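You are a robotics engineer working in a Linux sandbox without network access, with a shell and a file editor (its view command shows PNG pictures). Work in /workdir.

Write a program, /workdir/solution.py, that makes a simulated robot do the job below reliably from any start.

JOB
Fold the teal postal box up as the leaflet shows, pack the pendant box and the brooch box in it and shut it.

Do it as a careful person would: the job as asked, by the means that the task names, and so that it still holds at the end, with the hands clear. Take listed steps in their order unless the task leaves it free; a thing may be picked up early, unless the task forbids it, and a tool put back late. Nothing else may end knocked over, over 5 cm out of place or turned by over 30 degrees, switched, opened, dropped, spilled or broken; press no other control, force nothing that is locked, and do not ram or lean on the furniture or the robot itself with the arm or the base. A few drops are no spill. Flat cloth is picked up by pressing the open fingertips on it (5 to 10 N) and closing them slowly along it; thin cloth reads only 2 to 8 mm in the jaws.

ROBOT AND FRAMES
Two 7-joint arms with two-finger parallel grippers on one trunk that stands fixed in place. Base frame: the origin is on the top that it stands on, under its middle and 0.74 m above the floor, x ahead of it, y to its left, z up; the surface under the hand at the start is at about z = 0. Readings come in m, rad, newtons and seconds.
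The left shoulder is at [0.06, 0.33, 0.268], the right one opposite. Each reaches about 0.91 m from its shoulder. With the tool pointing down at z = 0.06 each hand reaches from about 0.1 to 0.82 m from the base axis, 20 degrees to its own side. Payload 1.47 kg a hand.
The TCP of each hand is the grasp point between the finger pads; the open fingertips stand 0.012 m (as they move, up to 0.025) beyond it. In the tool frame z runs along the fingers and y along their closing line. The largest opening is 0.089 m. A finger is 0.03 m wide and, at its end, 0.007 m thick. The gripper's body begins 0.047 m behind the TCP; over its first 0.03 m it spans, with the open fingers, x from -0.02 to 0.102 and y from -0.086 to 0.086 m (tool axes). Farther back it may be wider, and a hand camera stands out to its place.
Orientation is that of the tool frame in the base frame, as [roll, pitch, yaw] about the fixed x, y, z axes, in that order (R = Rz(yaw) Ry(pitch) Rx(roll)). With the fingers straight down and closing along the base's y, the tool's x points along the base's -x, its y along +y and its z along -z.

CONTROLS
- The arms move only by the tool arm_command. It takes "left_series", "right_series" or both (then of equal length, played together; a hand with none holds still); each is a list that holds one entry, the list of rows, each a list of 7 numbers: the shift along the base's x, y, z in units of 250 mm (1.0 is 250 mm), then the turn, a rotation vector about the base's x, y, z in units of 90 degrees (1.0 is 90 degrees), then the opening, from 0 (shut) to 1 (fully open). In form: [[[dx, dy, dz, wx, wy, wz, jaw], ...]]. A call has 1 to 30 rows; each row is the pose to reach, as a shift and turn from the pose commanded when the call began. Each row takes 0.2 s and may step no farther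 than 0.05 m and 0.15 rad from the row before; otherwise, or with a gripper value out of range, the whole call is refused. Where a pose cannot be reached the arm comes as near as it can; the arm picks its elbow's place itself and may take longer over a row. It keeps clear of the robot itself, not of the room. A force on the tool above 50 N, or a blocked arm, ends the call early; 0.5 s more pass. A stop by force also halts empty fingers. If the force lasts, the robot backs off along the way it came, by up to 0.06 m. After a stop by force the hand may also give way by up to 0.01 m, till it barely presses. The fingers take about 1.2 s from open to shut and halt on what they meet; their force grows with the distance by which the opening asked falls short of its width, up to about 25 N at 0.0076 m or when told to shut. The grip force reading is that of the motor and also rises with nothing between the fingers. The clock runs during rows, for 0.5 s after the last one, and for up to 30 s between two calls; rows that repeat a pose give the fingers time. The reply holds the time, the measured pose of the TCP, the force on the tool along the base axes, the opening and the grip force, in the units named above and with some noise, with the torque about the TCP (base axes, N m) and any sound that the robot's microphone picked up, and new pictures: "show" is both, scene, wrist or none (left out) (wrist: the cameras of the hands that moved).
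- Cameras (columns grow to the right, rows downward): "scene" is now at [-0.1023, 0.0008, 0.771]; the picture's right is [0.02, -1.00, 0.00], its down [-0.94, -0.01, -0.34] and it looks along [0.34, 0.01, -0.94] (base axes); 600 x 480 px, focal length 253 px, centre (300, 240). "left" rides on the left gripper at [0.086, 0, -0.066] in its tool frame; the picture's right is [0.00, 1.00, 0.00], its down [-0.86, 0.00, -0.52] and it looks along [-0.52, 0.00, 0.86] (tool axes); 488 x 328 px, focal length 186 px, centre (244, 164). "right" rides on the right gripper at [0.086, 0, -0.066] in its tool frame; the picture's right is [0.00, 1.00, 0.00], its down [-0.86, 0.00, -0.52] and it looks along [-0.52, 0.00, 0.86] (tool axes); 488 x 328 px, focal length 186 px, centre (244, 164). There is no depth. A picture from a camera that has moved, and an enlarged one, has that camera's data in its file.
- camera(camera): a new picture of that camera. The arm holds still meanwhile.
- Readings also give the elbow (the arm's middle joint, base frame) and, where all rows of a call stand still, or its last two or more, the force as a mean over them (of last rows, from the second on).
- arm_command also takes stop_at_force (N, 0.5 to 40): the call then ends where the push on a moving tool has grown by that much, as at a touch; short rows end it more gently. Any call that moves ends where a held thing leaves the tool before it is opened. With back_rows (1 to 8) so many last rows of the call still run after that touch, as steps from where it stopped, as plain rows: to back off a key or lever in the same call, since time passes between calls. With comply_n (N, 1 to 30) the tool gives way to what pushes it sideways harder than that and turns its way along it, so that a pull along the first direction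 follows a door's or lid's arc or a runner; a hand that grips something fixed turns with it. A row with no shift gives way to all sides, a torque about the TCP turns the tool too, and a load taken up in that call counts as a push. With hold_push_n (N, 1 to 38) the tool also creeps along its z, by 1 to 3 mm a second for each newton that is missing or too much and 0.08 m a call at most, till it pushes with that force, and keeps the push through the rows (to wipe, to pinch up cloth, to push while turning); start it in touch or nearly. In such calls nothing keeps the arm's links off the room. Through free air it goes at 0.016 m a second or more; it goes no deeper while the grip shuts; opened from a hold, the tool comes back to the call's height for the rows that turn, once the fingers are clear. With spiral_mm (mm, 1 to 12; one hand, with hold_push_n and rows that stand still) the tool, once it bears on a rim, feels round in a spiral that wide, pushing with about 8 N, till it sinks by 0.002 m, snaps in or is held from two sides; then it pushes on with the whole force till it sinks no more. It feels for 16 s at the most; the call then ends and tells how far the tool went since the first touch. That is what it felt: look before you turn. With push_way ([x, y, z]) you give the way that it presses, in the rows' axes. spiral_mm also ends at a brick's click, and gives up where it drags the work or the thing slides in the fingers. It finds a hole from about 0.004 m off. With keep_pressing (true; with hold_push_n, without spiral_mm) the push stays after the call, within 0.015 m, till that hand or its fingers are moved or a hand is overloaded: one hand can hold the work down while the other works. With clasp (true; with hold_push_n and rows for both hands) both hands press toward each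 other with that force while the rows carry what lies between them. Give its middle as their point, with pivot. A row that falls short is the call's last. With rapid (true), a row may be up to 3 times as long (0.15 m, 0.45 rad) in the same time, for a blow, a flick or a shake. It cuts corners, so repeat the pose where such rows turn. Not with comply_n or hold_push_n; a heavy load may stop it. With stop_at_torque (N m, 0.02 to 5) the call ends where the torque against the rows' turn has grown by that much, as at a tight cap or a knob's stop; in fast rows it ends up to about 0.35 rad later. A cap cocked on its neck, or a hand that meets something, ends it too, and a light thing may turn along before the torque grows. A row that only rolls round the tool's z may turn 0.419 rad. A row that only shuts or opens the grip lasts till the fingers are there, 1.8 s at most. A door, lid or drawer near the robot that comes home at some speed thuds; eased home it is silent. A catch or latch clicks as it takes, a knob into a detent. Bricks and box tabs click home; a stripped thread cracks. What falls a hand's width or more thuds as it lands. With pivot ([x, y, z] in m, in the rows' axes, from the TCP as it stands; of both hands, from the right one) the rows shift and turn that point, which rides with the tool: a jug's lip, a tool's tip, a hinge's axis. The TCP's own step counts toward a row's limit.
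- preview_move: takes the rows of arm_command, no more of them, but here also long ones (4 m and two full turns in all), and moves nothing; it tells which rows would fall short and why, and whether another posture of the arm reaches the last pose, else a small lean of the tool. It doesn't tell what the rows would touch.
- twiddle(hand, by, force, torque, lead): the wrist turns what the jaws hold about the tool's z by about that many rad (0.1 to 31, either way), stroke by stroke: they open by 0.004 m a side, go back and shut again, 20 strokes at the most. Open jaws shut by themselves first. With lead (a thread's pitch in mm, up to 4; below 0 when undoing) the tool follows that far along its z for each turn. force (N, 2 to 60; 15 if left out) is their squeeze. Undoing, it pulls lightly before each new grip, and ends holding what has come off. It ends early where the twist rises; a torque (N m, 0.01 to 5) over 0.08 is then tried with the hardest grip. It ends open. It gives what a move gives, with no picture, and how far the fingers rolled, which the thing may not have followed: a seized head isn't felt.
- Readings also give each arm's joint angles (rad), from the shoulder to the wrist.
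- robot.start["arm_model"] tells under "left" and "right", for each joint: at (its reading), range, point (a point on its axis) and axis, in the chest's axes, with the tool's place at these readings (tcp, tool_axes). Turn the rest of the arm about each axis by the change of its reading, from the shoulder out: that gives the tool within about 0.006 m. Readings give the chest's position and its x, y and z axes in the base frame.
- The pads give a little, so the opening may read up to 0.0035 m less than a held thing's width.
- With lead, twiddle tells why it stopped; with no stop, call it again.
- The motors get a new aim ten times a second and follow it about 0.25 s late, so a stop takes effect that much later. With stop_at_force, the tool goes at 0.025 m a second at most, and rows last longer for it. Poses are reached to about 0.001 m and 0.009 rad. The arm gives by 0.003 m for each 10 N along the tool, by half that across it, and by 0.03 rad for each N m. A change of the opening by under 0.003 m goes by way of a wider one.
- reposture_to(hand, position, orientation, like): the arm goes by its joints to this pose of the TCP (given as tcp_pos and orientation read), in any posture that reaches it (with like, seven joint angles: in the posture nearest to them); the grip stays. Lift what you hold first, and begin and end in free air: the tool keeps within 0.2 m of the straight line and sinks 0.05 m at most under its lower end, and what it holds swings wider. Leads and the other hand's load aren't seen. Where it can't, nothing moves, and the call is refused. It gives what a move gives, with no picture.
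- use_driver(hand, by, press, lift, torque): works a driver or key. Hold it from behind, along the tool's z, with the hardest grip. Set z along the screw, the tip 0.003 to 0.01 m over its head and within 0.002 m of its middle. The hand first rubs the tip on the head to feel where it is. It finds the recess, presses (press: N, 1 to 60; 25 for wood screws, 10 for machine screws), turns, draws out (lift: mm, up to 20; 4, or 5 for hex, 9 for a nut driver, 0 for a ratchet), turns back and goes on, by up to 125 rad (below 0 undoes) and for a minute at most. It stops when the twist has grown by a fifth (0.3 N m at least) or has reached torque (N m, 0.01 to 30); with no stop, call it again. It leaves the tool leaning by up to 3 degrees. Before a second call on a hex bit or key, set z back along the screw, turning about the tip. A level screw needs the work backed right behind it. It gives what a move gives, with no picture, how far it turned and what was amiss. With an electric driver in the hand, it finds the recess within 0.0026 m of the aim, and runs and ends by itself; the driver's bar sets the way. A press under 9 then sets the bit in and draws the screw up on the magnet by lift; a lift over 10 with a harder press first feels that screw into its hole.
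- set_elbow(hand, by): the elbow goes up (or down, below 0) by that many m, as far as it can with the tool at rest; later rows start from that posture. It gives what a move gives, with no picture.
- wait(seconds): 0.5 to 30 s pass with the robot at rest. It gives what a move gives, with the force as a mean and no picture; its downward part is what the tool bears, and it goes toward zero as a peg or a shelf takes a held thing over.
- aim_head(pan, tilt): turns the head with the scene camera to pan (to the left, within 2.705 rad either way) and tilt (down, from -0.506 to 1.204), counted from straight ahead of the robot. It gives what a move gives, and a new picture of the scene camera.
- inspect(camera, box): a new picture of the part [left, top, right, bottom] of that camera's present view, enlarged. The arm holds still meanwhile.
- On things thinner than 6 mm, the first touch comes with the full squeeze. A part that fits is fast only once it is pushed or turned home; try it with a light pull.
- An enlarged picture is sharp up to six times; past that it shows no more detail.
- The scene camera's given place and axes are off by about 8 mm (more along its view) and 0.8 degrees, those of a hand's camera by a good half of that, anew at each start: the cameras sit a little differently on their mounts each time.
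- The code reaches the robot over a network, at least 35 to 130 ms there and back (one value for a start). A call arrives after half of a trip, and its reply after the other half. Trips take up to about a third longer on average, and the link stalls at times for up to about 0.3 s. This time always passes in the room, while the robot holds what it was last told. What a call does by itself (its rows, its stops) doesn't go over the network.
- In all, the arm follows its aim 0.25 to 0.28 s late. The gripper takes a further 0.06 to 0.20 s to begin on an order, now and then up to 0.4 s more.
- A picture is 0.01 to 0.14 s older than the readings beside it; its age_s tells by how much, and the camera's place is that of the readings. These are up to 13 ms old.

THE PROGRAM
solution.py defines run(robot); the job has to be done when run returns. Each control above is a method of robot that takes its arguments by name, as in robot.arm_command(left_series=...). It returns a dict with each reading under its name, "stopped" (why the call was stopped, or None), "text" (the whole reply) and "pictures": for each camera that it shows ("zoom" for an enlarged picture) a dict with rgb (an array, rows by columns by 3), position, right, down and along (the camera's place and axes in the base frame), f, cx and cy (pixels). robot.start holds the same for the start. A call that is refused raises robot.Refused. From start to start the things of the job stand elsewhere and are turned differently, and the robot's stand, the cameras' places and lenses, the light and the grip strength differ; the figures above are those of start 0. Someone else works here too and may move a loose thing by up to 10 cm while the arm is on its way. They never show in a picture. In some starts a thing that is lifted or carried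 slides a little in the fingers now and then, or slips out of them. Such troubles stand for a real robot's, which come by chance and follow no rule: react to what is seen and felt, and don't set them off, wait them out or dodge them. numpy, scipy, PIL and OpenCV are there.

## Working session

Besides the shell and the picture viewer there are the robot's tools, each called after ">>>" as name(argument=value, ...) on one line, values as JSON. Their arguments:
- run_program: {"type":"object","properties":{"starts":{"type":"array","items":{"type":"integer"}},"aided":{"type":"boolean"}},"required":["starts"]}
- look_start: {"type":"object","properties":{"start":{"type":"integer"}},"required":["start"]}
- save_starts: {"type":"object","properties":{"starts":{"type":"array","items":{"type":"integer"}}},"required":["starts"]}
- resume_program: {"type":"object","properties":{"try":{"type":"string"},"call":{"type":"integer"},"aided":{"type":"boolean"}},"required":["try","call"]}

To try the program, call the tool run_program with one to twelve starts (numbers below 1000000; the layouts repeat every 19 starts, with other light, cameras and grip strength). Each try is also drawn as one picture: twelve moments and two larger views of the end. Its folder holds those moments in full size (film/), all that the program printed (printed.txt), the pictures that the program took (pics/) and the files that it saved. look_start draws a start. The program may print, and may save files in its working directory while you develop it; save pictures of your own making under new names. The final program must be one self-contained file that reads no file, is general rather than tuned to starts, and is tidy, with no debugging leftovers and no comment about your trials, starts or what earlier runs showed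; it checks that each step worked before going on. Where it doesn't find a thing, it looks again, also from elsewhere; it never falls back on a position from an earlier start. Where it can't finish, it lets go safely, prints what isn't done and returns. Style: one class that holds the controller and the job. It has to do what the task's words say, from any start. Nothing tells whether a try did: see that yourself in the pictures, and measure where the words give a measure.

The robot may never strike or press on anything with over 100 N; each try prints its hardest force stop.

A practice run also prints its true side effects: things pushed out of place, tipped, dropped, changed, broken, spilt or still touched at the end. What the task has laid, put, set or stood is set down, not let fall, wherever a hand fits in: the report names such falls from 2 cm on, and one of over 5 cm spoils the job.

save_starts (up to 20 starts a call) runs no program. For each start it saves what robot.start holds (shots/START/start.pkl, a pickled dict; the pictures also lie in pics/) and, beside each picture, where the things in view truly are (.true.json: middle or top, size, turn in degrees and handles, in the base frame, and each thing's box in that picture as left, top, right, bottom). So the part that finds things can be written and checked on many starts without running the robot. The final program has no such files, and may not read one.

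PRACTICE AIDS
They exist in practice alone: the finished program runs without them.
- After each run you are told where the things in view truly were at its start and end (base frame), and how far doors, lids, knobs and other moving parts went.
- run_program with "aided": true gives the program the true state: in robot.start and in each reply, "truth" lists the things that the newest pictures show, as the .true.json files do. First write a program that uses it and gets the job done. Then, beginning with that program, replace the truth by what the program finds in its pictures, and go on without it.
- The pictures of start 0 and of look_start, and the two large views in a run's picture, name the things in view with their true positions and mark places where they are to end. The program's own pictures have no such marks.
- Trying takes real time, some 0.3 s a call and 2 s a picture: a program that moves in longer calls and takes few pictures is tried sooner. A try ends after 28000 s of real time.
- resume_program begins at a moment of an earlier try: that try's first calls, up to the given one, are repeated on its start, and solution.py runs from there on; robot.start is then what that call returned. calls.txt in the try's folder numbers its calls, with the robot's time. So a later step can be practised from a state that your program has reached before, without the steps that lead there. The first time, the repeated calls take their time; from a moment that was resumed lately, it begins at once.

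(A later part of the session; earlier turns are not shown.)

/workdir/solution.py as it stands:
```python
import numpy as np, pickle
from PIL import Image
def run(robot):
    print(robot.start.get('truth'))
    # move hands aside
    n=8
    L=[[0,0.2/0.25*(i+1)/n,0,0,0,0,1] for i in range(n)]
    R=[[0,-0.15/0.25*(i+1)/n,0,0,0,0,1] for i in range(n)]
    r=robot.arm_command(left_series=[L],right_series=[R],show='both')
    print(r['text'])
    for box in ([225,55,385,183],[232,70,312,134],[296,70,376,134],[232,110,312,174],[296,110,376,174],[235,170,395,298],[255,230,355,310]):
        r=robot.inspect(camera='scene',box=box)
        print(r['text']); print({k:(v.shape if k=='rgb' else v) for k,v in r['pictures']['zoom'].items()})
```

```bash
cd /workdir; ls runs/003_start0 runs/003_start0/pics runs/003_start0/film; head -c 6000 runs/003_start0/printed.txt | tail -c 2500; cat runs/003_start0/calls.txt
```

```text
runs/003_start0:
calls.txt
film
film.png
pics
printed.txt
solution.py

runs/003_start0/film:
00_0s.png
01_0s.png
02_0s.png
03_2s.png
04_2s.png
05_2s.png
06_2s.png
07_2s.png
08_2s.png
09_3s.png
10_3s.png
11_3s.png

runs/003_start0/pics:
000_left.json
000_left.png
000_right.json
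000_right.png
000_scene.json
000_scene.png
001_left.json
001_left.png
001_right.json
001_right.png
001_scene.json
001_scene.png
002_zoom.json
002_zoom.png
003_zoom.json
003_zoom.png
004_zoom.json
004_zoom.png
005_zoom.json
005_zoom.png
006_zoom.json
006_zoom.png
007_zoom.json
007_zoom.png
008_zoom.json
008_zoom.png
34]
right joints allow a turn about the tool's z of: [6.109, -0.873]
the left forearm leant on something, up to 25 N
chest position: [-0.0, -0.0001, 0.268]
chest axes: [[1.0, 0.0, 0.0], [0.0, 1.0, 0.0], [0.0, 0.0, 1.0]]
head pan, tilt: [0.016, 1.223]
stops so far: 1
stopped in row 6 (left hand): the arm was blocked (forearm on something outside); the commanded pose is now the measured one
3.75 times; it has an f, cx and cy of its own
{'position': array([-0.1023,  0.0009,  0.771 ]), 'right': array([ 0.015 , -0.9999,  0.    ]), 'down': array([-0.9401, -0.0141, -0.3406]), 'along': array([ 0.3406,  0.0051, -0.9402]), 'f': 948.9, 'cx': 281.2, 'cy': 693.8, 'age_s': 0.055, 'rgb': (480, 600, 3)}
7.50 times; it has an f, cx and cy of its own
{'position': array([-0.1023,  0.0009,  0.771 ]), 'right': array([ 0.015 , -0.9999,  0.    ]), 'down': array([-0.9401, -0.0141, -0.3406]), 'along': array([ 0.3406,  0.0051, -0.9402]), 'f': 1897.8, 'cx': 510.0, 'cy': 1275.0, 'age_s': 0.024, 'rgb': (480, 600, 3)}
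7.50 times; it has an f, cx and cy of its own
{'position': array([-0.1023,  0.0009,  0.771 ]), 'right': array([ 0.015 , -0.9999,  0.    ]), 'down': array([-0.9401, -0.0141, -0.3406]), 'along': array([ 0.3406,  0.0051, -0.9402]), 'f': 1897.8, 'cx': 30.0, 'cy': 1275.0, 'age_s': 0.038, 'rgb': (480, 600, 3)}
7.50 times; it has an f, cx and cy of its own
{'position': array([-0.1023,  0.0009,  0.771 ]), 'right': array([ 0.015 , -0.9999,  0.    ]), 'down': array([-0.9401, -0.0141, -0.3406]), 'along': array([ 0.3406,  0.0051, -0.9402]), 'f': 1897.8, 'cx': 510.0, 'cy': 975.0, 'age_s': 0.031, 'rgb': (480, 600, 3)}
7.50 times; it has an f, cx and cy of its own
{'position': array([-0.1023,  0.0009,  0.771 ]), 'right': array([ 0.015 , -0.9999,  0.    ]), 'down': array([-0.9401, -0.0141, -0.3406]), 'along': array([ 0.3406,  0.0051, -0.9402]), 'f': 1897.8, 'cx': 30.0, 'cy': 975.0, 'age_s': 0.034, 'rgb': (480, 600, 3)}
3.75 times; it has an f, cx and cy of its own
{'position': array([-0.1023,  0.0009,  0.771 ]), 'right': array([ 0.015 , -0.9999,  0.    ]), 'down': array([-0.9401, -0.0141, -0.3406]), 'along': array([ 0.3406,  0.0051, -0.9402]), 'f': 948.9, 'cx': 243.8, 'cy': 262.5, 'age_s': 0.028, 'rgb': (480, 600, 3)}
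6.00 times; it has an f, cx and cy of its own
{'position': array([-0.1023,  0.0009,  0.771 ]), 'right': array([ 0.015 , -0.9999,  0.    ]), 'down': array([-0.9401, -0.0141, -0.3406]), 'along': array([ 0.3406,  0.0051, -0.9402]), 'f': 1518.3, 'cx': 270.0, 'cy': 60.0, 'age_s'1 2.5 s arm_command
2 2.5 s inspect
3 2.6 s inspect
4 2.7 s inspect
5 2.7 s inspect
6 2.8 s inspect
7 2.9 s inspect
8 2.9 s inspect
```

View /workdir/runs/003_start0/film.png

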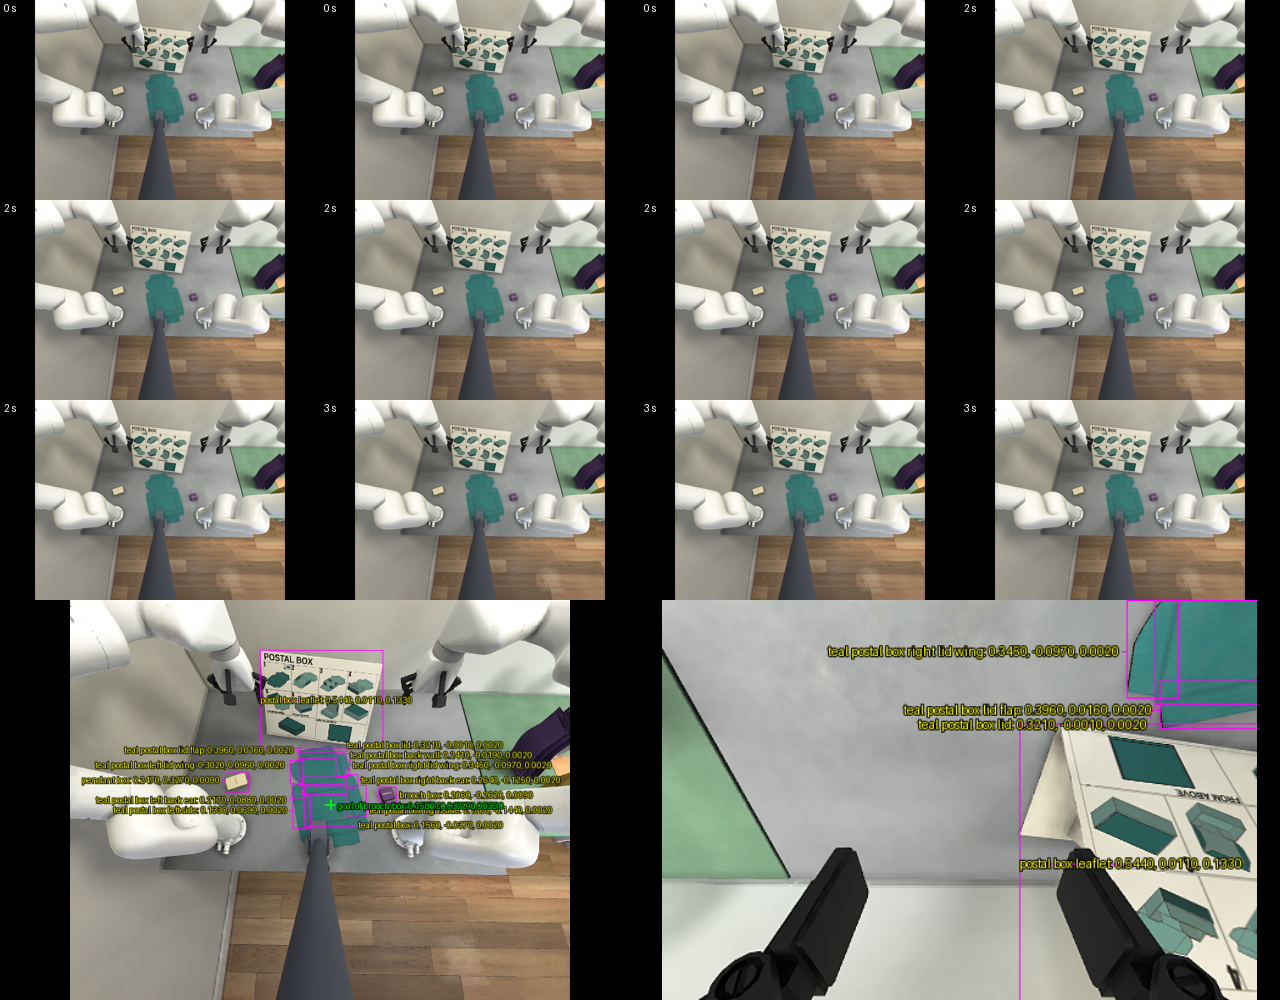

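```bash
cd /workdir; cat > tile.py <<'E'
import sys
from PIL import Image
out=sys.argv[1]; cols=int(sys.argv[2]); ims=[Image.open(f).convert('RGB') for f in sys.argv[3:]]
w=max(i.width for i in ims); h=max(i.height for i in ims)
M=Image.new('RGB',(w*cols,h*((len(ims)+cols-1)//cols)))
for k,i in enumerate(ims): M.paste(i,(k%cols*w,k//cols*h))
M.save(out)
E
cd runs/003_start0/pics; python3 /workdir/tile.py /workdir/pics/a.png 2 003_zoom.png 004_zoom.png 005_zoom.png 006_zoom.png 007_zoom.png 008_zoom.png; cat ../printed.txt | head -c 100; echo; grep -v "^\[{" ../printed.txt | head -30
```

```text
[{'name': 'teal postal box', 'centre': [0.156, -0.037, 0.002], 'size': [0.173, 0.128, 0.003], 'yaw':
time: 2.5
left_tcp_pos: [0.4393, 0.2462, 0.243]
left_orientation: [3.141, 0.0, 3.142]
left_force: [0.9, -0.4, 0.1]
left_ft_torque: [0.02, -0.01, -0.01]
left_gripper_width: 0.0891
left_finger_force: 0.2
left_joint angles: [1.112, -0.414, -0.791, 2.276, -0.314, 1.183, -2.655]
left_elbow: [0.0553, 0.4221, 0.5527]
right_tcp_pos: [0.4332, -0.3148, 0.2537]
right_orientation: [-3.141, 0.0, -3.141]
right_force: [-1.2, 0.0, -0.4]
right_ft_torque: [0.01, -0.03, 0.01]
right_gripper_width: 0.0889
right_finger_force: 0.0
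right_joint angles: [1.225, -0.672, -0.958, 2.274, -0.552, 1.335, -2.613]
right_elbow: [0.0457, -0.4921, 0.5163]
left joints allow a turn about the tool's z of: [1.047, -5.934]
right joints allow a turn about the tool's z of: [6.109, -0.873]
the left forearm leant on something, up to 25 N
chest position: [-0.0, -0.0001, 0.268]
chest axes: [[1.0, 0.0, 0.0], [0.0, 1.0, 0.0], [0.0, 0.0, 1.0]]
head pan, tilt: [0.016, 1.223]
stops so far: 1
stopped in row 6 (left hand): the arm was blocked (forearm on something outside); the commanded pose is now the measured one
3.75 times; it has an f, cx and cy of its own
{'position': array([-0.1023,  0.0009,  0.771 ]), 'right': array([ 0.015 , -0.9999,  0.    ]), 'down': array([-0.9401, -0.0141, -0.3406]), 'along': array([ 0.3406,  0.0051, -0.9402]), 'f': 948.9, 'cx': 281.2, 'cy': 693.8, 'age_s': 0.055, 'rgb': (480, 600, 3)}
7.50 times; it has an f, cx and cy of its own
{'position': array([-0.1023,  0.0009,  0.771 ]), 'right': array([ 0.015 , -0.9999,  0.    ]), 'down': array([-0.9401, -0.0141, -0.3406]), 'along': array([ 0.3406,  0.0051, -0.9402]), 'f': 1897.8, 'cx': 510.0, 'cy': 1275.0, 'age_s': 0.024, 'rgb': (480, 600, 3)}
7.50 times; it has an f, cx and cy of its own
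```

View /workdir/pics/a.png

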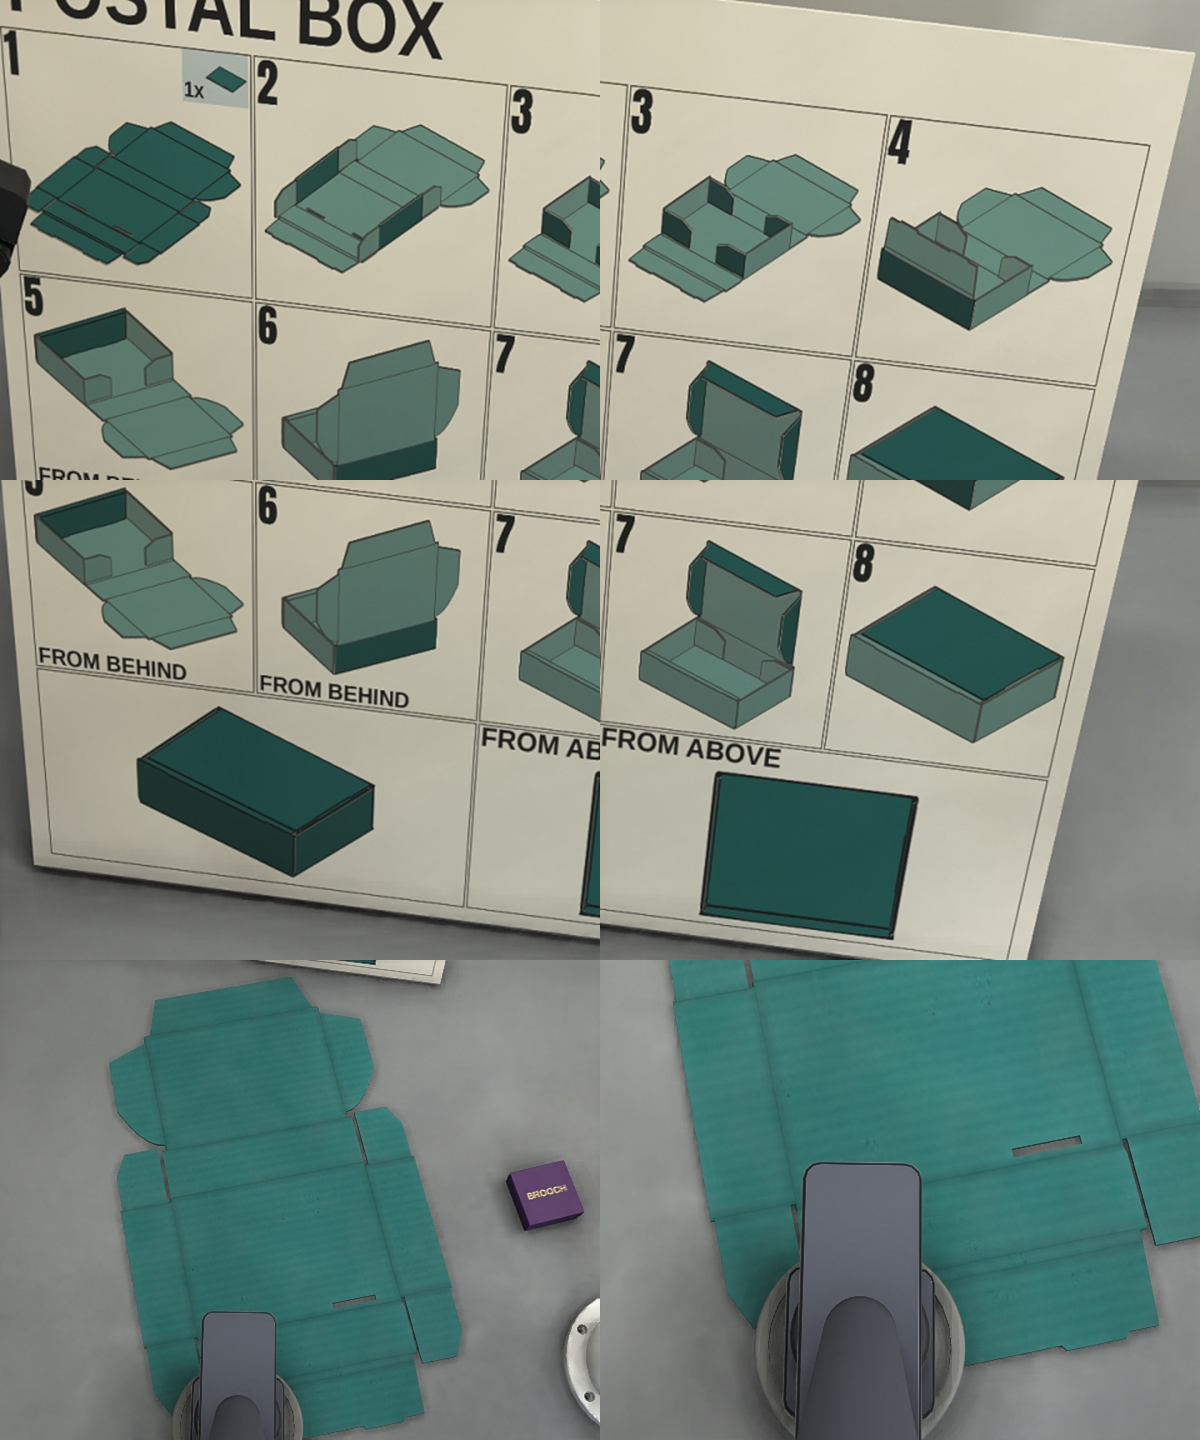

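```bash
cd /workdir; python3 -c "
import importlib
for m in ['numpy','scipy','cv2','PIL','matplotlib','mujoco','numba','sklearn','torch','shapely']:
    try: print(m, importlib.import_module(m).__version__)
    except Exception as e: print(m,'no')
"; which gcc g++ cc
cat > dims.py <<'E'
import json, glob, numpy as np, collections
D=collections.defaultdict(list)
for i in range(19):
    T={}
    for f in glob.glob(f'shots/{i}/pics/*.true.json'):
        for t in json.load(open(f))['things']: T[t['name']]=t
    if not T: continue
    b=T['teal postal box']; c=np.array(b['centre'][:2]); a=np.radians(b['yaw'])
    R=np.array([[np.cos(a),np.sin(a)],[-np.sin(a),np.cos(a)]])
    for n,t in T.items():
        if 'moves' in t:
            for k in ('centre','pivot'): D[n[16:],k].append(R@(np.array(t[k][:2])-c))
            if 'handles' in t: D[n[16:],'handle'].append(R@(np.array(t['handles'][0][:2])-c))
            D[n[16:],'shut'].append(np.array(t['shut_open'])/1000)
for k in sorted(D): print(k,len(D[k]),np.round(np.mean(D[k],0)*1000,1),np.round(np.std(D[k],0)*1000,1))
E
python3 dims.py
cat > topview.py <<'E'
import pickle, numpy as np, cv2
ids=[i for i in range(19) if i!=15]
S=0.004
def top(p):
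    xs=np.arange(0.95,-0.65,-S); ys=np.arange(0.9,-0.9,-S)
    X,Y=np.meshgrid(xs,ys,indexing='ij'); P=np.stack([X,Y,0*X],-1)-p['position']
    z=P@p['along']; u=p['cx']+p['f']*(P@p['right'])/z; v=p['cy']+p['f']*(P@p['down'])/z
    im=cv2.remap(p['rgb'],u.astype('f4')-.5,v.astype('f4')-.5,cv2.INTER_LINEAR)
    for g in np.arange(-0.8,0.9,0.2):
        for h in np.arange(-0.8,0.9,0.2):
            cv2.circle(im,(int(round((0.9-h)/S)),int(round((0.95-g)/S))),3 if abs(g)+abs(h)<.01 else 1,(255,0,0),-1)
    return im
for part in range(2):
    rows=[]
    L=[]
    for i in ids[part*9:part*9+9]:
        d=pickle.load(open(f'shots/{i}/start.pkl','rb')); im=top(d['pictures']['scene']); cv2.putText(im,str(i),(5,20),0,0.7,(255,0,0),2); L.append(im)
    M=np.vstack([np.hstack(L[k*3:k*3+3]) for k in range(3)])
    cv2.imwrite(f'pics/top{part}.png',M[...,::-1])
E
python3 topview.py
```

```text
numpy 2.3.5
scipy 1.16.1
cv2 4.12.0
PIL 12.3.0
matplotlib no
mujoco 3.10.0
numba no
sklearn no
torch no
shapely no
('back wall', 'centre') 14 [-0.  86.9] [0.7 0.4]
('back wall', 'pivot') 14 [-0.1 64.2] [0.6 0.5]
('back wall', 'shut') 14 [90.  0.] [0. 0.]
('front wall', 'centre') 13 [  0.1 -86.7] [0.7 0.4]
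('front wall', 'pivot') 13 [ -0.  -64.1] [0.6 0.3]
('front wall', 'shut') 13 [90.  0.] [0. 0.]
('inner wall', 'centre') 12 [   0.2 -138.2] [0.9 0.4]
('inner wall', 'handle') 12 [ 1.000e-01 -1.522e+02] [1.1 0.3]
('inner wall', 'pivot') 12 [   0.  -115.7] [0.7 0.5]
('inner wall', 'shut') 12 [90.  0.] [0. 0.]
('left back ear', 'centre') 15 [-109.    86.1] [0.6 0.6]
('left back ear', 'handle') 15 [-99.9 105.1] [0.7 0.7]
('left back ear', 'pivot') 15 [-110.    60.6] [0.5 0.6]
('left back ear', 'shut') 15 [90.  0.] [0. 0.]
('left front ear', 'centre') 12 [-109.   -89.5] [0.7 0.7]
('left front ear', 'handle') 12 [ -99.7 -111.6] [0.8 0.4]
('left front ear', 'pivot') 12 [-109.7  -60.9] [0.5 0.6]
('left front ear', 'shut') 12 [90.  0.] [0. 0.]
('left lid wing', 'centre') 9 [-98.5 171. ] [1.2 0.5]
('left lid wing', 'handle') 9 [-110.8  181.1] [1.1 0.7]
('left lid wing', 'pivot') 9 [-81.9 168.4] [1.  0.7]
('left lid wing', 'shut') 9 [90.  0.] [0. 0.]
('left side', 'centre') 17 [-109.3   -0. ] [0.4 0.6]
('left side', 'pivot') 17 [-86.5  -0.1] [0.4 0.5]
('left side', 'shut') 17 [90.  0.] [0. 0.]
('lid', 'centre') 9 [-1.000e-01  1.683e+02] [1.1 0.4]
('lid', 'pivot') 9 [1.000e-01 1.093e+02] [0.8 0.4]
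('lid', 'shut') 9 [90.  0.] [0. 0.]
('lid flap', 'centre') 9 [2.000e-01 2.453e+02] [1.5 0.5]
('lid flap', 'handle') 9 [1.00e-01 2.56e+02] [1.4 0.5]
('lid flap', 'pivot') 9 [  0. 227.] [1.3 0.5]
('lid flap', 'shut') 9 [90.  0.] [0. 0.]
('right back ear', 'centre') 13 [108.8  86.2] [0.6 0.6]
('right back ear', 'handle') 13 [104.6 105.3] [0.9 0.6]
('right back ear', 'pivot') 13 [109.7  60.8] [0.6 0.7]
('right back ear', 'shut') 13 [90.  0.] [0. 0.]
('right front ear', 'centre') 13 [109.1 -89.1] [0.8 0.7]
('right front ear', 'handle') 13 [ 104.8 -111.3] [0.9 0.6]
('right front ear', 'pivot') 13 [109.8 -60.5] [0.6 0.8]
('right front ear', 'shut') 13 [90.  0.] [0. 0.]
('right lid wing', 'centre') 9 [ 98.7 170.9] [1.1 0.8]
('right lid wing', 'handle') 9 [111.  181.2] [1.2 0.9]
('right lid wing', 'pivot') 9 [ 82.  168.4] [1.1 0.6]
('right lid wing', 'shut') 9 [90.  0.] [0. 0.]
('right side', 'centre') 17 [1.091e+02 1.000e-01] [0.4 0.7]
('right side', 'pivot') 17 [86.4  0. ] [0.4 0.6]
('right side', 'shut') 17 [90.  0.] [0. 0.]
('wall top', 'centre') 11 [ 1.000e-01 -1.126e+02] [0.8 0.5]
('wall top', 'pivot') 11 [ 1.000e-01 -1.092e+02] [0.8 0.4]
('wall top', 'shut') 11 [90.  0.] [0. 0.]which: no gcc in (/usr/local/sbin:/usr/local/bin:/usr/sbin:/usr/bin:/sbin:/bin)
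which: no g++ in (/usr/local/sbin:/usr/local/bin:/usr/sbin:/usr/bin:/sbin:/bin)
which: no cc in (/usr/local/sbin:/usr/local/bin:/usr/sbin:/usr/bin:/sbin:/bin)
```

View /workdir/pics/top0.png

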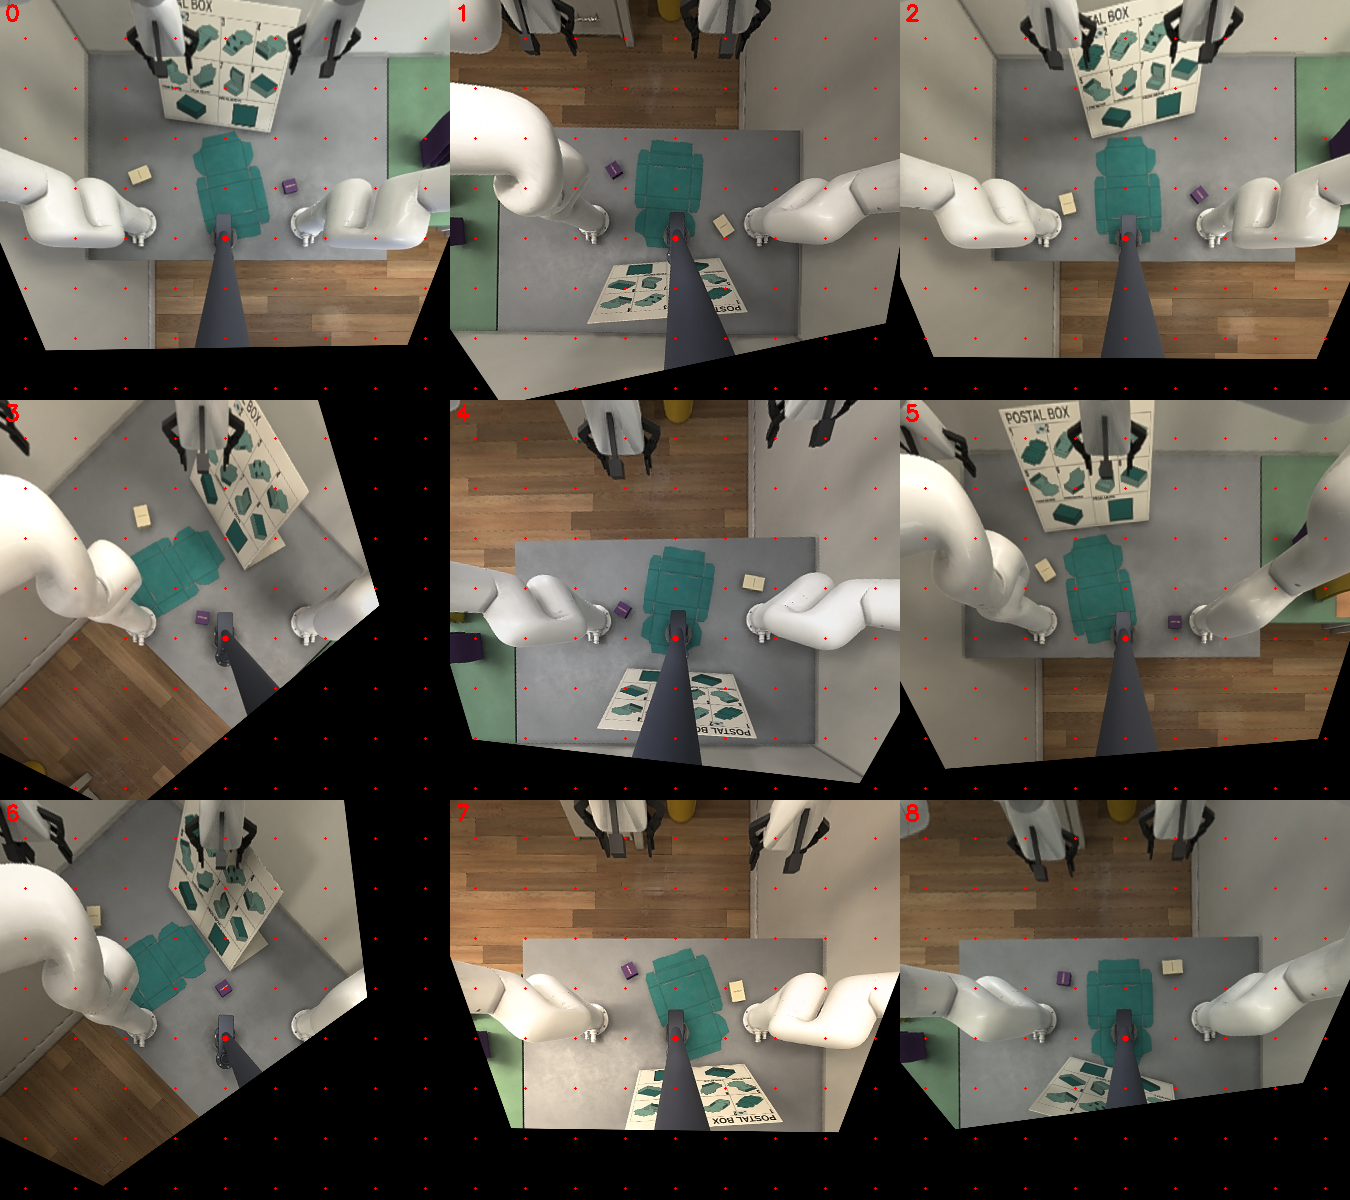

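View /workdir/pics/top1.png

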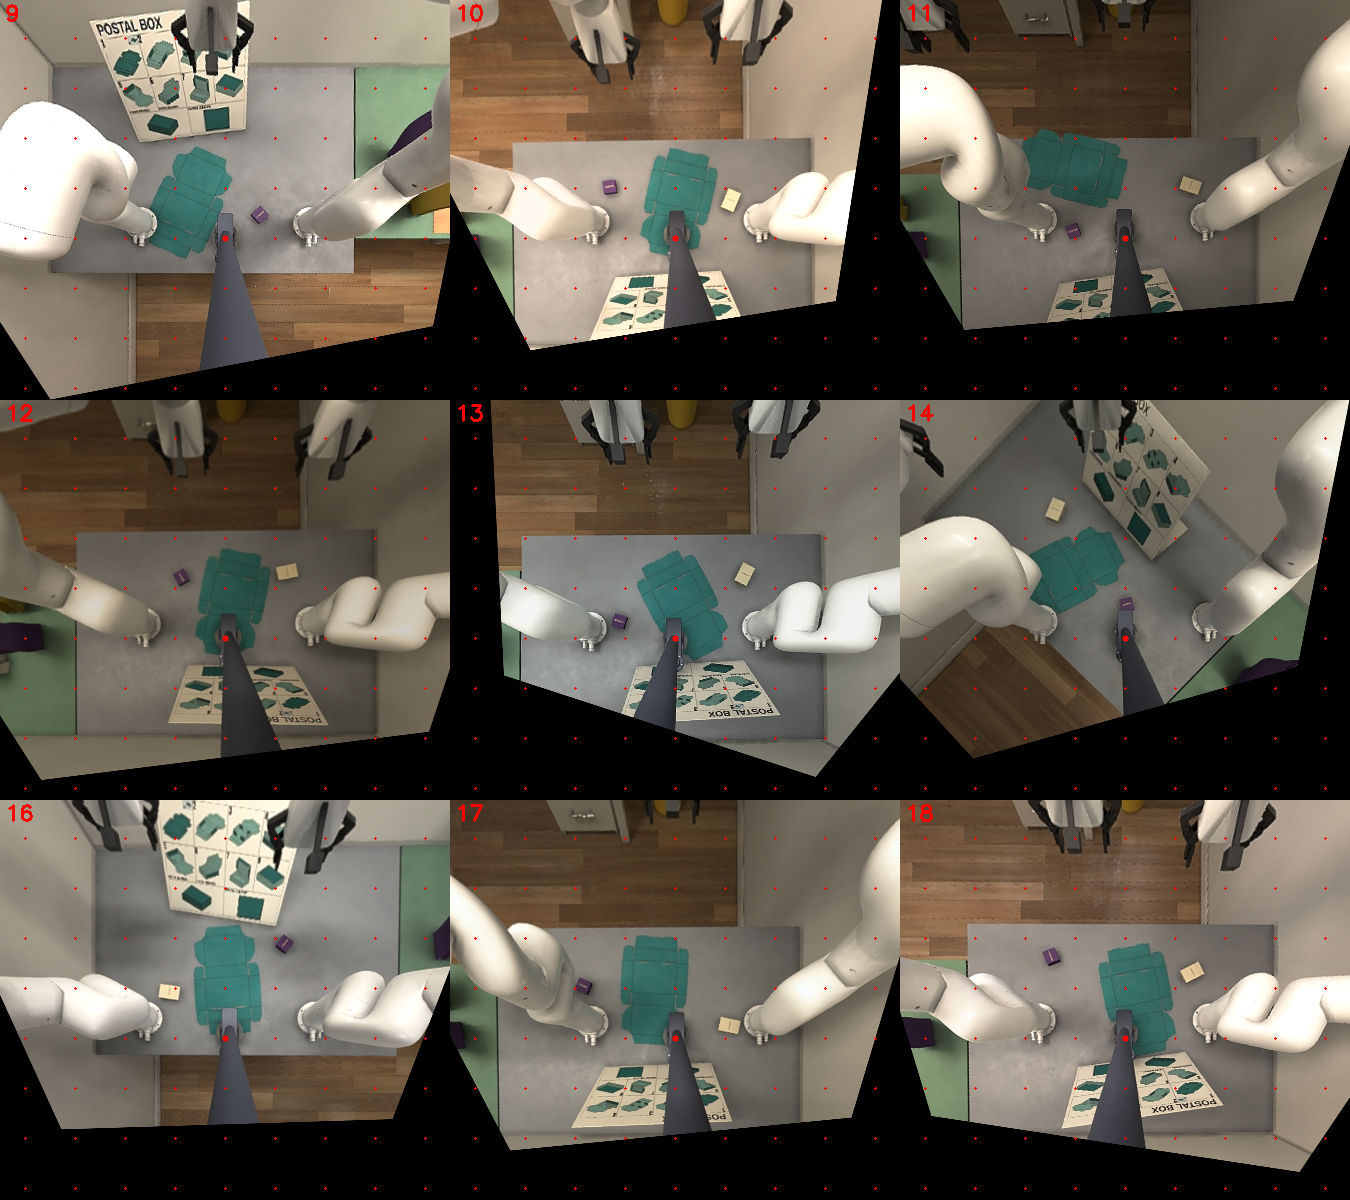

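```bash
cd /workdir; cat > lib0.py <<'E'
import numpy as np, pickle, time
from scipy.spatial.transform import Rotation as Rot
np.set_printoptions(precision=4, suppress=True, linewidth=200)
HANDS=('left','right')
def Rz(a): return Rot.from_rotvec([0,0,a]).as_matrix()
def Rv(v): return Rot.from_rotvec(v).as_matrix()
def down(yaw):
    "tool down, tool x (camera side) along yaw"
    return Rz(yaw)@np.diag([1.,-1,-1])
class Rig:
    def __init__(s,robot):
        s.robot=robot; s.r=robot.start; s.cmd={}; s.n=0
        for h in HANDS: s.cmd[h]=s.meas(h)+[min(1,s.r[h+'_gripper_width']/0.089)]
    def meas(s,h):
        return [np.array(s.r[h+'_tcp_pos']),Rot.from_euler('xyz',s.r[h+'_orientation']).as_matrix()]
    def call(s,name,**k):
        s.n+=1
        r=getattr(s.robot,name)(**k)
        if 'left_tcp_pos' in r: s.r=r
        return r
    def go(s,left=None,right=None,step=0.04,turn=0.13,hold=0,**k):
        "left/right: lists of (p,R,jaw) way points (None keeps)"
        W={h:w for h,w in (('left',left),('right',right)) if w is not None}
        W={h:(w if isinstance(w,list) else [w]) for h,w in W.items()}
        cur={h:list(s.cmd[h]) for h in W}; rows={h:[] for h in W}
        for i in range(max(map(len,W.values()))):
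            n=1; tg={}
            for h in W:
                w=W[h][min(i,len(W[h])-1)]
                tg[h]=[c if x is None else np.array(x,float) for c,x in zip(cur[h],w)]
                n=max(n,np.linalg.norm(tg[h][0]-cur[h][0])/step,np.linalg.norm(Rot.from_matrix(tg[h][1]@cur[h][1].T).as_rotvec())/turn)
            n=int(np.ceil(n-1e-9))
            for h in W:
                w=Rot.from_matrix(tg[h][1]@cur[h][1].T).as_rotvec()
                for j in range(1,n+1):
                    t=j/n; rows[h].append([cur[h][0]*(1-t)+tg[h][0]*t,Rv(w*t)@cur[h][1],float(cur[h][2]*(1-t)+tg[h][2]*t)])
                cur[h]=tg[h]
        for h in W: rows[h]+= [rows[h][-1]]*hold
        N=len(next(iter(rows.values()))); show=k.pop('show',None)
        for a in range(0,N,30):
            kk=dict(k)
            if show and a+30>=N: kk['show']=show
            for h in W:
                p0,R0,_=s.cmd[h]
                ser=[]; prev=np.zeros(3)
                for p,R,j in rows[h][a:a+30]:
                    w=Rot.from_matrix(R@R0.T).as_rotvec()
                    ser.append([*((p-p0)/0.25).tolist(),*(w/(np.pi/2)).tolist(),float(np.clip(j,0,1))])
                kk[h+'_series']=[ser]
            r=s.call('arm_command',**kk)
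            for h in W: s.cmd[h]=list(rows[h][min(a+29,N-1)])
            if r['stopped']:
                print('STOP',s.n,r['stopped'])
                for h in W: s.cmd[h][:2]=s.meas(h)
                return r
        return r
    def rep(s,tag=''):
        out=f'[{s.n}] {tag} t={s.r["time"]}'
        for h in HANDS:
            p,R=s.meas(h); e=(p-s.cmd[h][0])*1000
            out+=f'\n   {h[0]} p={p} err={e.round(1)} ea={np.linalg.norm(Rot.from_matrix(R@s.cmd[h][1].T).as_rotvec()):.3f} F={s.r[h+"_force"]} w={s.r[h+"_gripper_width"]} q={s.r[h+"_joint angles"]}'
        print(out)
    def extra(s,r):
        for l in r['text'].split('\n'):
            if not l.startswith(('time','left_','right_','chest','head','left joints','right joints','stops so')): print('   !',l)
E
cat > exp.py <<'E'
def run(robot):
    g=Rig(robot); d=np.radians
    r=g.go(left=([0.36,0.2,0.25],None,0),right=([0.33,-0.2,0.25],None,1)); g.rep(); g.extra(r)
    r=g.go(right=[([0.30,-0.15,0.22],down(d(90)),1),([0.30,-0.15,0.22],down(d(-0)),1)],show='both'); g.rep(); g.extra(r)
    r=g.go(right=[([0.25,-0.1,0.15],Rv([0,d(30),0])@down(d(0)),1)],show='both'); g.rep(); g.extra(r)
    r=g.call('aim_head',pan=1.5,tilt=1.2); g.extra(r)
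    r=g.call('aim_head',pan=0,tilt=0.3); g.extra(r)
E
cat lib0.py exp.py > solution.py
```

```text
(no output)
```

>>> run_program(starts=[0], aided=true)

```text
start 0: the program ran to its end; ended at 13 s after 5 calls; force stops 0; side effects: none; picture: runs/004_start0/film.png
truly, at the start (base frame, m): teal postal box middle [0.156, -0.037, 0.002], turned -78.0 degrees; pendant box middle [0.247, 0.327, 0.009], turned -158.0 degrees; teal postal box inside top [0.158, -0.037, 0.003], turned -78.0 degrees; brooch box middle [0.206, -0.262, 0.009], turned -75.0 degrees; postal box leaflet middle [0.544, 0.011, 0.133], turned -98.0 degrees; teal postal box lid flap middle [0.396, 0.016, 0.002], turned to 0.0 degrees (shut 90.0, open 0.0); teal postal box left lid wing middle [0.302, 0.096, 0.002], turned to 0.0 degrees (shut 90.0, open 0.0); teal postal box right lid wing middle [0.345, -0.097, 0.002], turned to 0.0 degrees (shut 90.0, open 0.0); teal postal box lid middle [0.321, -0.001, 0.002], turned to -0.0 degrees (shut 90.0, open 0.0); teal postal box right back ear middle [0.264, -0.125, 0.002], turned to 0.0 degrees (shut 90.0, open 0.0); teal postal box left back ear middle [0.217, 0.088, 0.002], turned to 0.0 degrees (shut 90.0, open 0.0); teal postal box back wall middle [0.241, -0.019, 0.002], turned to -0.0 degrees (shut 90.0, open 0.0); teal postal box right side middle [0.18, -0.144, 0.002], turned to 0.0 degrees (shut 90.0, open 0.0); teal postal box left side middle [0.133, 0.069, 0.002], turned to 0.0 degrees (shut 90.0, open 0.0); teal postal box right front ear middle [0.093, -0.163, 0.002], turned to -0.0 degrees (shut 90.0, open 0.0)
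truly, at the end (base frame, m): teal postal box middle [0.156, -0.037, 0.002], turned -78.0 degrees; teal postal box inside top [0.158, -0.037, 0.003], turned -78.0 degrees; brooch box middle [0.206, -0.262, 0.009], turned -75.0 degrees; teal postal box right back ear middle [0.264, -0.125, 0.002], turned to 0.0 degrees (shut 90.0, open 0.0); teal postal box back wall middle [0.241, -0.019, 0.002], turned to -0.0 degrees (shut 90.0, open 0.0); teal postal box right side middle [0.18, -0.144, 0.002], turned to 0.0 degrees (shut 90.0, open 0.0); teal postal box right lid wing middle [0.345, -0.097, 0.002], turned to 0.0 degrees (shut 90.0, open 0.0); teal postal box lid middle [0.321, -0.001, 0.002], turned to -0.0 degrees (shut 90.0, open 0.0); teal postal box right front ear middle [0.093, -0.163, 0.002], turned to -0.0 degrees (shut 90.0, open 0.0); teal postal box front wall middle [0.072, -0.056, 0.002], turned to -0.0 degrees (shut 90.0, open 0.0); teal postal box lid flap middle [0.396, 0.016, 0.002], turned to 0.0 degrees (shut 90.0, open 0.0); teal postal box left back ear middle [0.217, 0.088, 0.002], turned to 0.0 degrees (shut 90.0, open 0.0); teal postal box left lid wing middle [0.302, 0.096, 0.002], turned to 0.0 degrees (shut 90.0, open 0.0); teal postal box left side middle [0.133, 0.069, 0.002], turned to 0.0 degrees (shut 90.0, open 0.0); teal postal box wall top middle [0.046, -0.062, 0.002], turned to -0.0 degrees (shut 90.0, open 0.0); teal postal box inner wall middle [0.021, -0.067, 0.002], turned to -0.0 degrees (shut 90.0, open 0.0)
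truly, parts that move: teal postal box lid flap turns from 90 (shut) to 0 (open) degrees: 0 at the start, 0 to 0 on the way, 0 at the end; teal postal box left lid wing turns from 90 (shut) to 0 (open) degrees: 0 at the start, 0 to 0 on the way, 0 at the end; teal postal box right lid wing turns from 90 (shut) to 0 (open) degrees: 0 at the start, 0 to 0 on the way, 0 at the end; teal postal box lid turns from 90 (shut) to 0 (open) degrees: -0 at the start, -0 to -0 on the way, -0 at the end; teal postal box right back ear turns from 90 (shut) to 0 (open) degrees: 0 at the start, 0 to 0 on the way, 0 at the end; teal postal box left back ear turns from 90 (shut) to 0 (open) degrees: 0 at the start, 0 to 0 on the way, 0 at the end; teal postal box back wall turns from 90 (shut) to 0 (open) degrees: -0 at the start, -0 to -0 on the way, -0 at the end; teal postal box right side turns from 90 (shut) to 0 (open) degrees: 0 at the start, 0 to 0 on the way, 0 at the end
STOP 1 stopped in row 3 (left hand): the arm was blocked (forearm on something outside); the commanded pose is now the measured one
[1]  t=2.0
   l p=[0.3892 0.1759 0.2472] err=[0. 0. 0.] ea=0.000 F=[0.6, -0.3, -0.1] w=0.0002 q=[1.147, -0.464, -0.609, 2.347, -0.293, 1.199, -2.449]
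   r p=[ 0.3688 -0.2145  0.252 ] err=[0. 0. 0.] ea=0.000 F=[-0.1, 0.6, 0.1] w=0.0889 q=[1.267, -0.709, -0.728, 2.417, -0.466, 1.316, -2.344]
   ! the left forearm leant on something, up to 84 N
   ! hardest press of base, trunk or arm so far: 46 N
   ! stopped in row 3 (left hand): the arm was blocked (forearm on something outside); the commanded pose is now the measured one
[2]  t=7.8
   l p=[0.3892 0.176  0.2473] err=[0.  0.1 0.1] ea=0.001 F=[0.0, 0.4, 0.0] w=0.0002 q=[1.147, -0.464, -0.609, 2.346, -0.293, 1.199, -2.449]
   r p=[ 0.2994 -0.1493  0.2202] err=[-0.6  0.7  0.2] ea=0.005 F=[-0.4, -0.5, 0.1] w=0.0889 q=[0.623, -0.586, 0.021, 2.592, 0.012, 1.14, 0.637]
   ! hardest press of base, trunk or arm so far: 46 N
[3]  t=9.3
   l p=[0.3893 0.176  0.2474] err=[0.1 0.1 0.2] ea=0.001 F=[-0.1, -0.4, 0.7] w=0.0002 q=[1.147, -0.464, -0.609, 2.346, -0.293, 1.199, -2.449]
   r p=[ 0.2501 -0.0985  0.1512] err=[0.1 1.5 1.2] ea=0.005 F=[-0.2, -0.1, 0.3] w=0.0889 q=[0.7, -0.138, -0.044, 2.426, 0.314, 1.292, 0.499]
   ! hardest press of base, trunk or arm so far: 46 N
   ! hardest press of base, trunk or arm so far: 46 N
   ! hardest press of base, trunk or arm so far: 46 N
```

```bash
cd /workdir/runs/004_start0/pics; ls *.png; python3 /workdir/tile.py /workdir/pics/a.png 3 002_scene.png 002_right.png 003_scene.png 003_right.png 004_scene.png 005_scene.png; cat 004_scene.json 005_scene.json
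```

```text
000_left.png
000_right.png
000_scene.png
002_right.png
002_scene.png
003_right.png
003_scene.png
004_scene.png
005_scene.png
{"position": [-0.1558, 0.0596, 0.7724], "right": [0.9974, -0.0718, 0.0], "down": [-0.0669, -0.9295, -0.3627], "along": [0.026, 0.3618, -0.9319], "f": 253.0, "cx": 300.0, "cy": 240.0, "age_s": 0.052}{"position": [-0.0567, -0.0001, 0.8513], "right": [-0.001, -1.0, 0.0], "down": [-0.2943, 0.0003, -0.9557], "along": [0.9557, -0.0009, -0.2943], "f": 253.0, "cx": 300.0, "cy": 240.0, "age_s": 0.044}
```

View /workdir/pics/a.png

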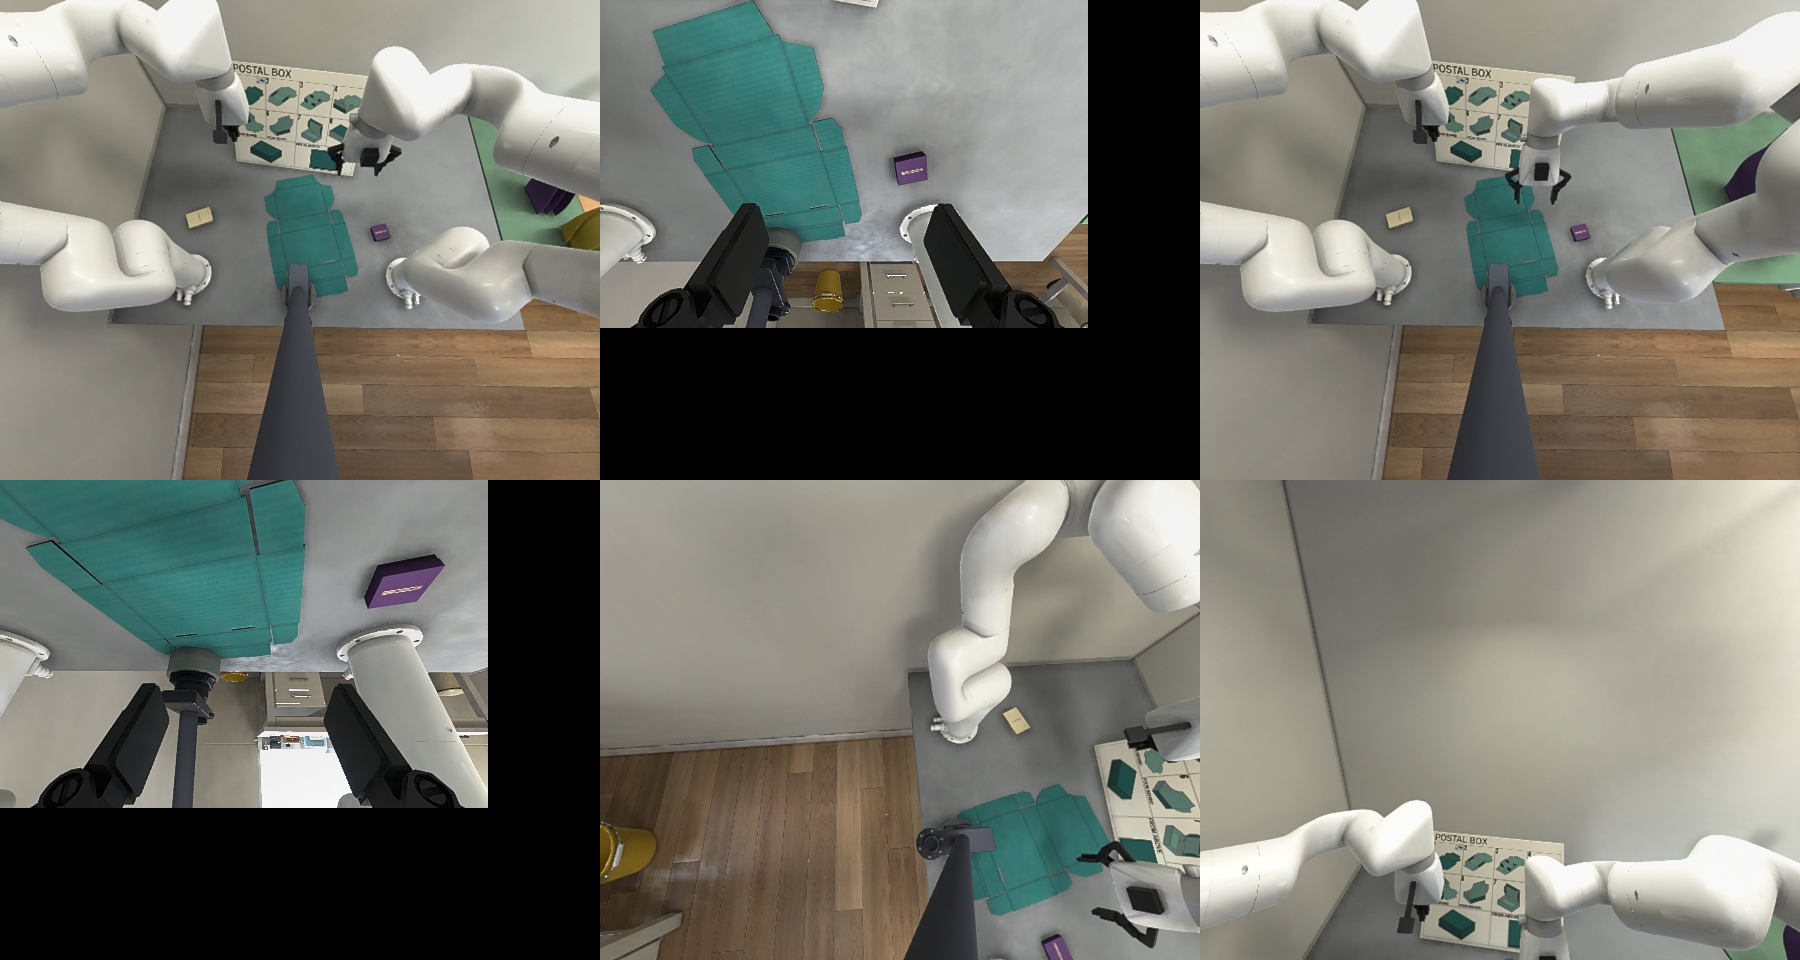

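```bash
cd /workdir/runs/004_start0/pics; cat 003_right.json; python3 -c "
from PIL import Image
a=Image.open('003_right.png').crop((130,140,290,260)).resize((800,600),Image.BICUBIC)
b=Image.open('004_scene.png').crop((295,290,455,410)).resize((800,600),Image.BICUBIC)
M=Image.new('RGB',(1600,600)); M.paste(a,(0,0)); M.paste(b,(800,0)); M.save('/workdir/pics/a.png')
"; 
```

```text
{"position": [0.3581, -0.0976, 0.165], "right": [0.0021, -1.0, -0.0007], "down": [-0.4863, -0.0016, 0.8738], "along": [-0.8738, -0.0015, -0.4863], "f": 186.2, "cx": 244.0, "cy": 164.0, "age_s": 0.038}
```

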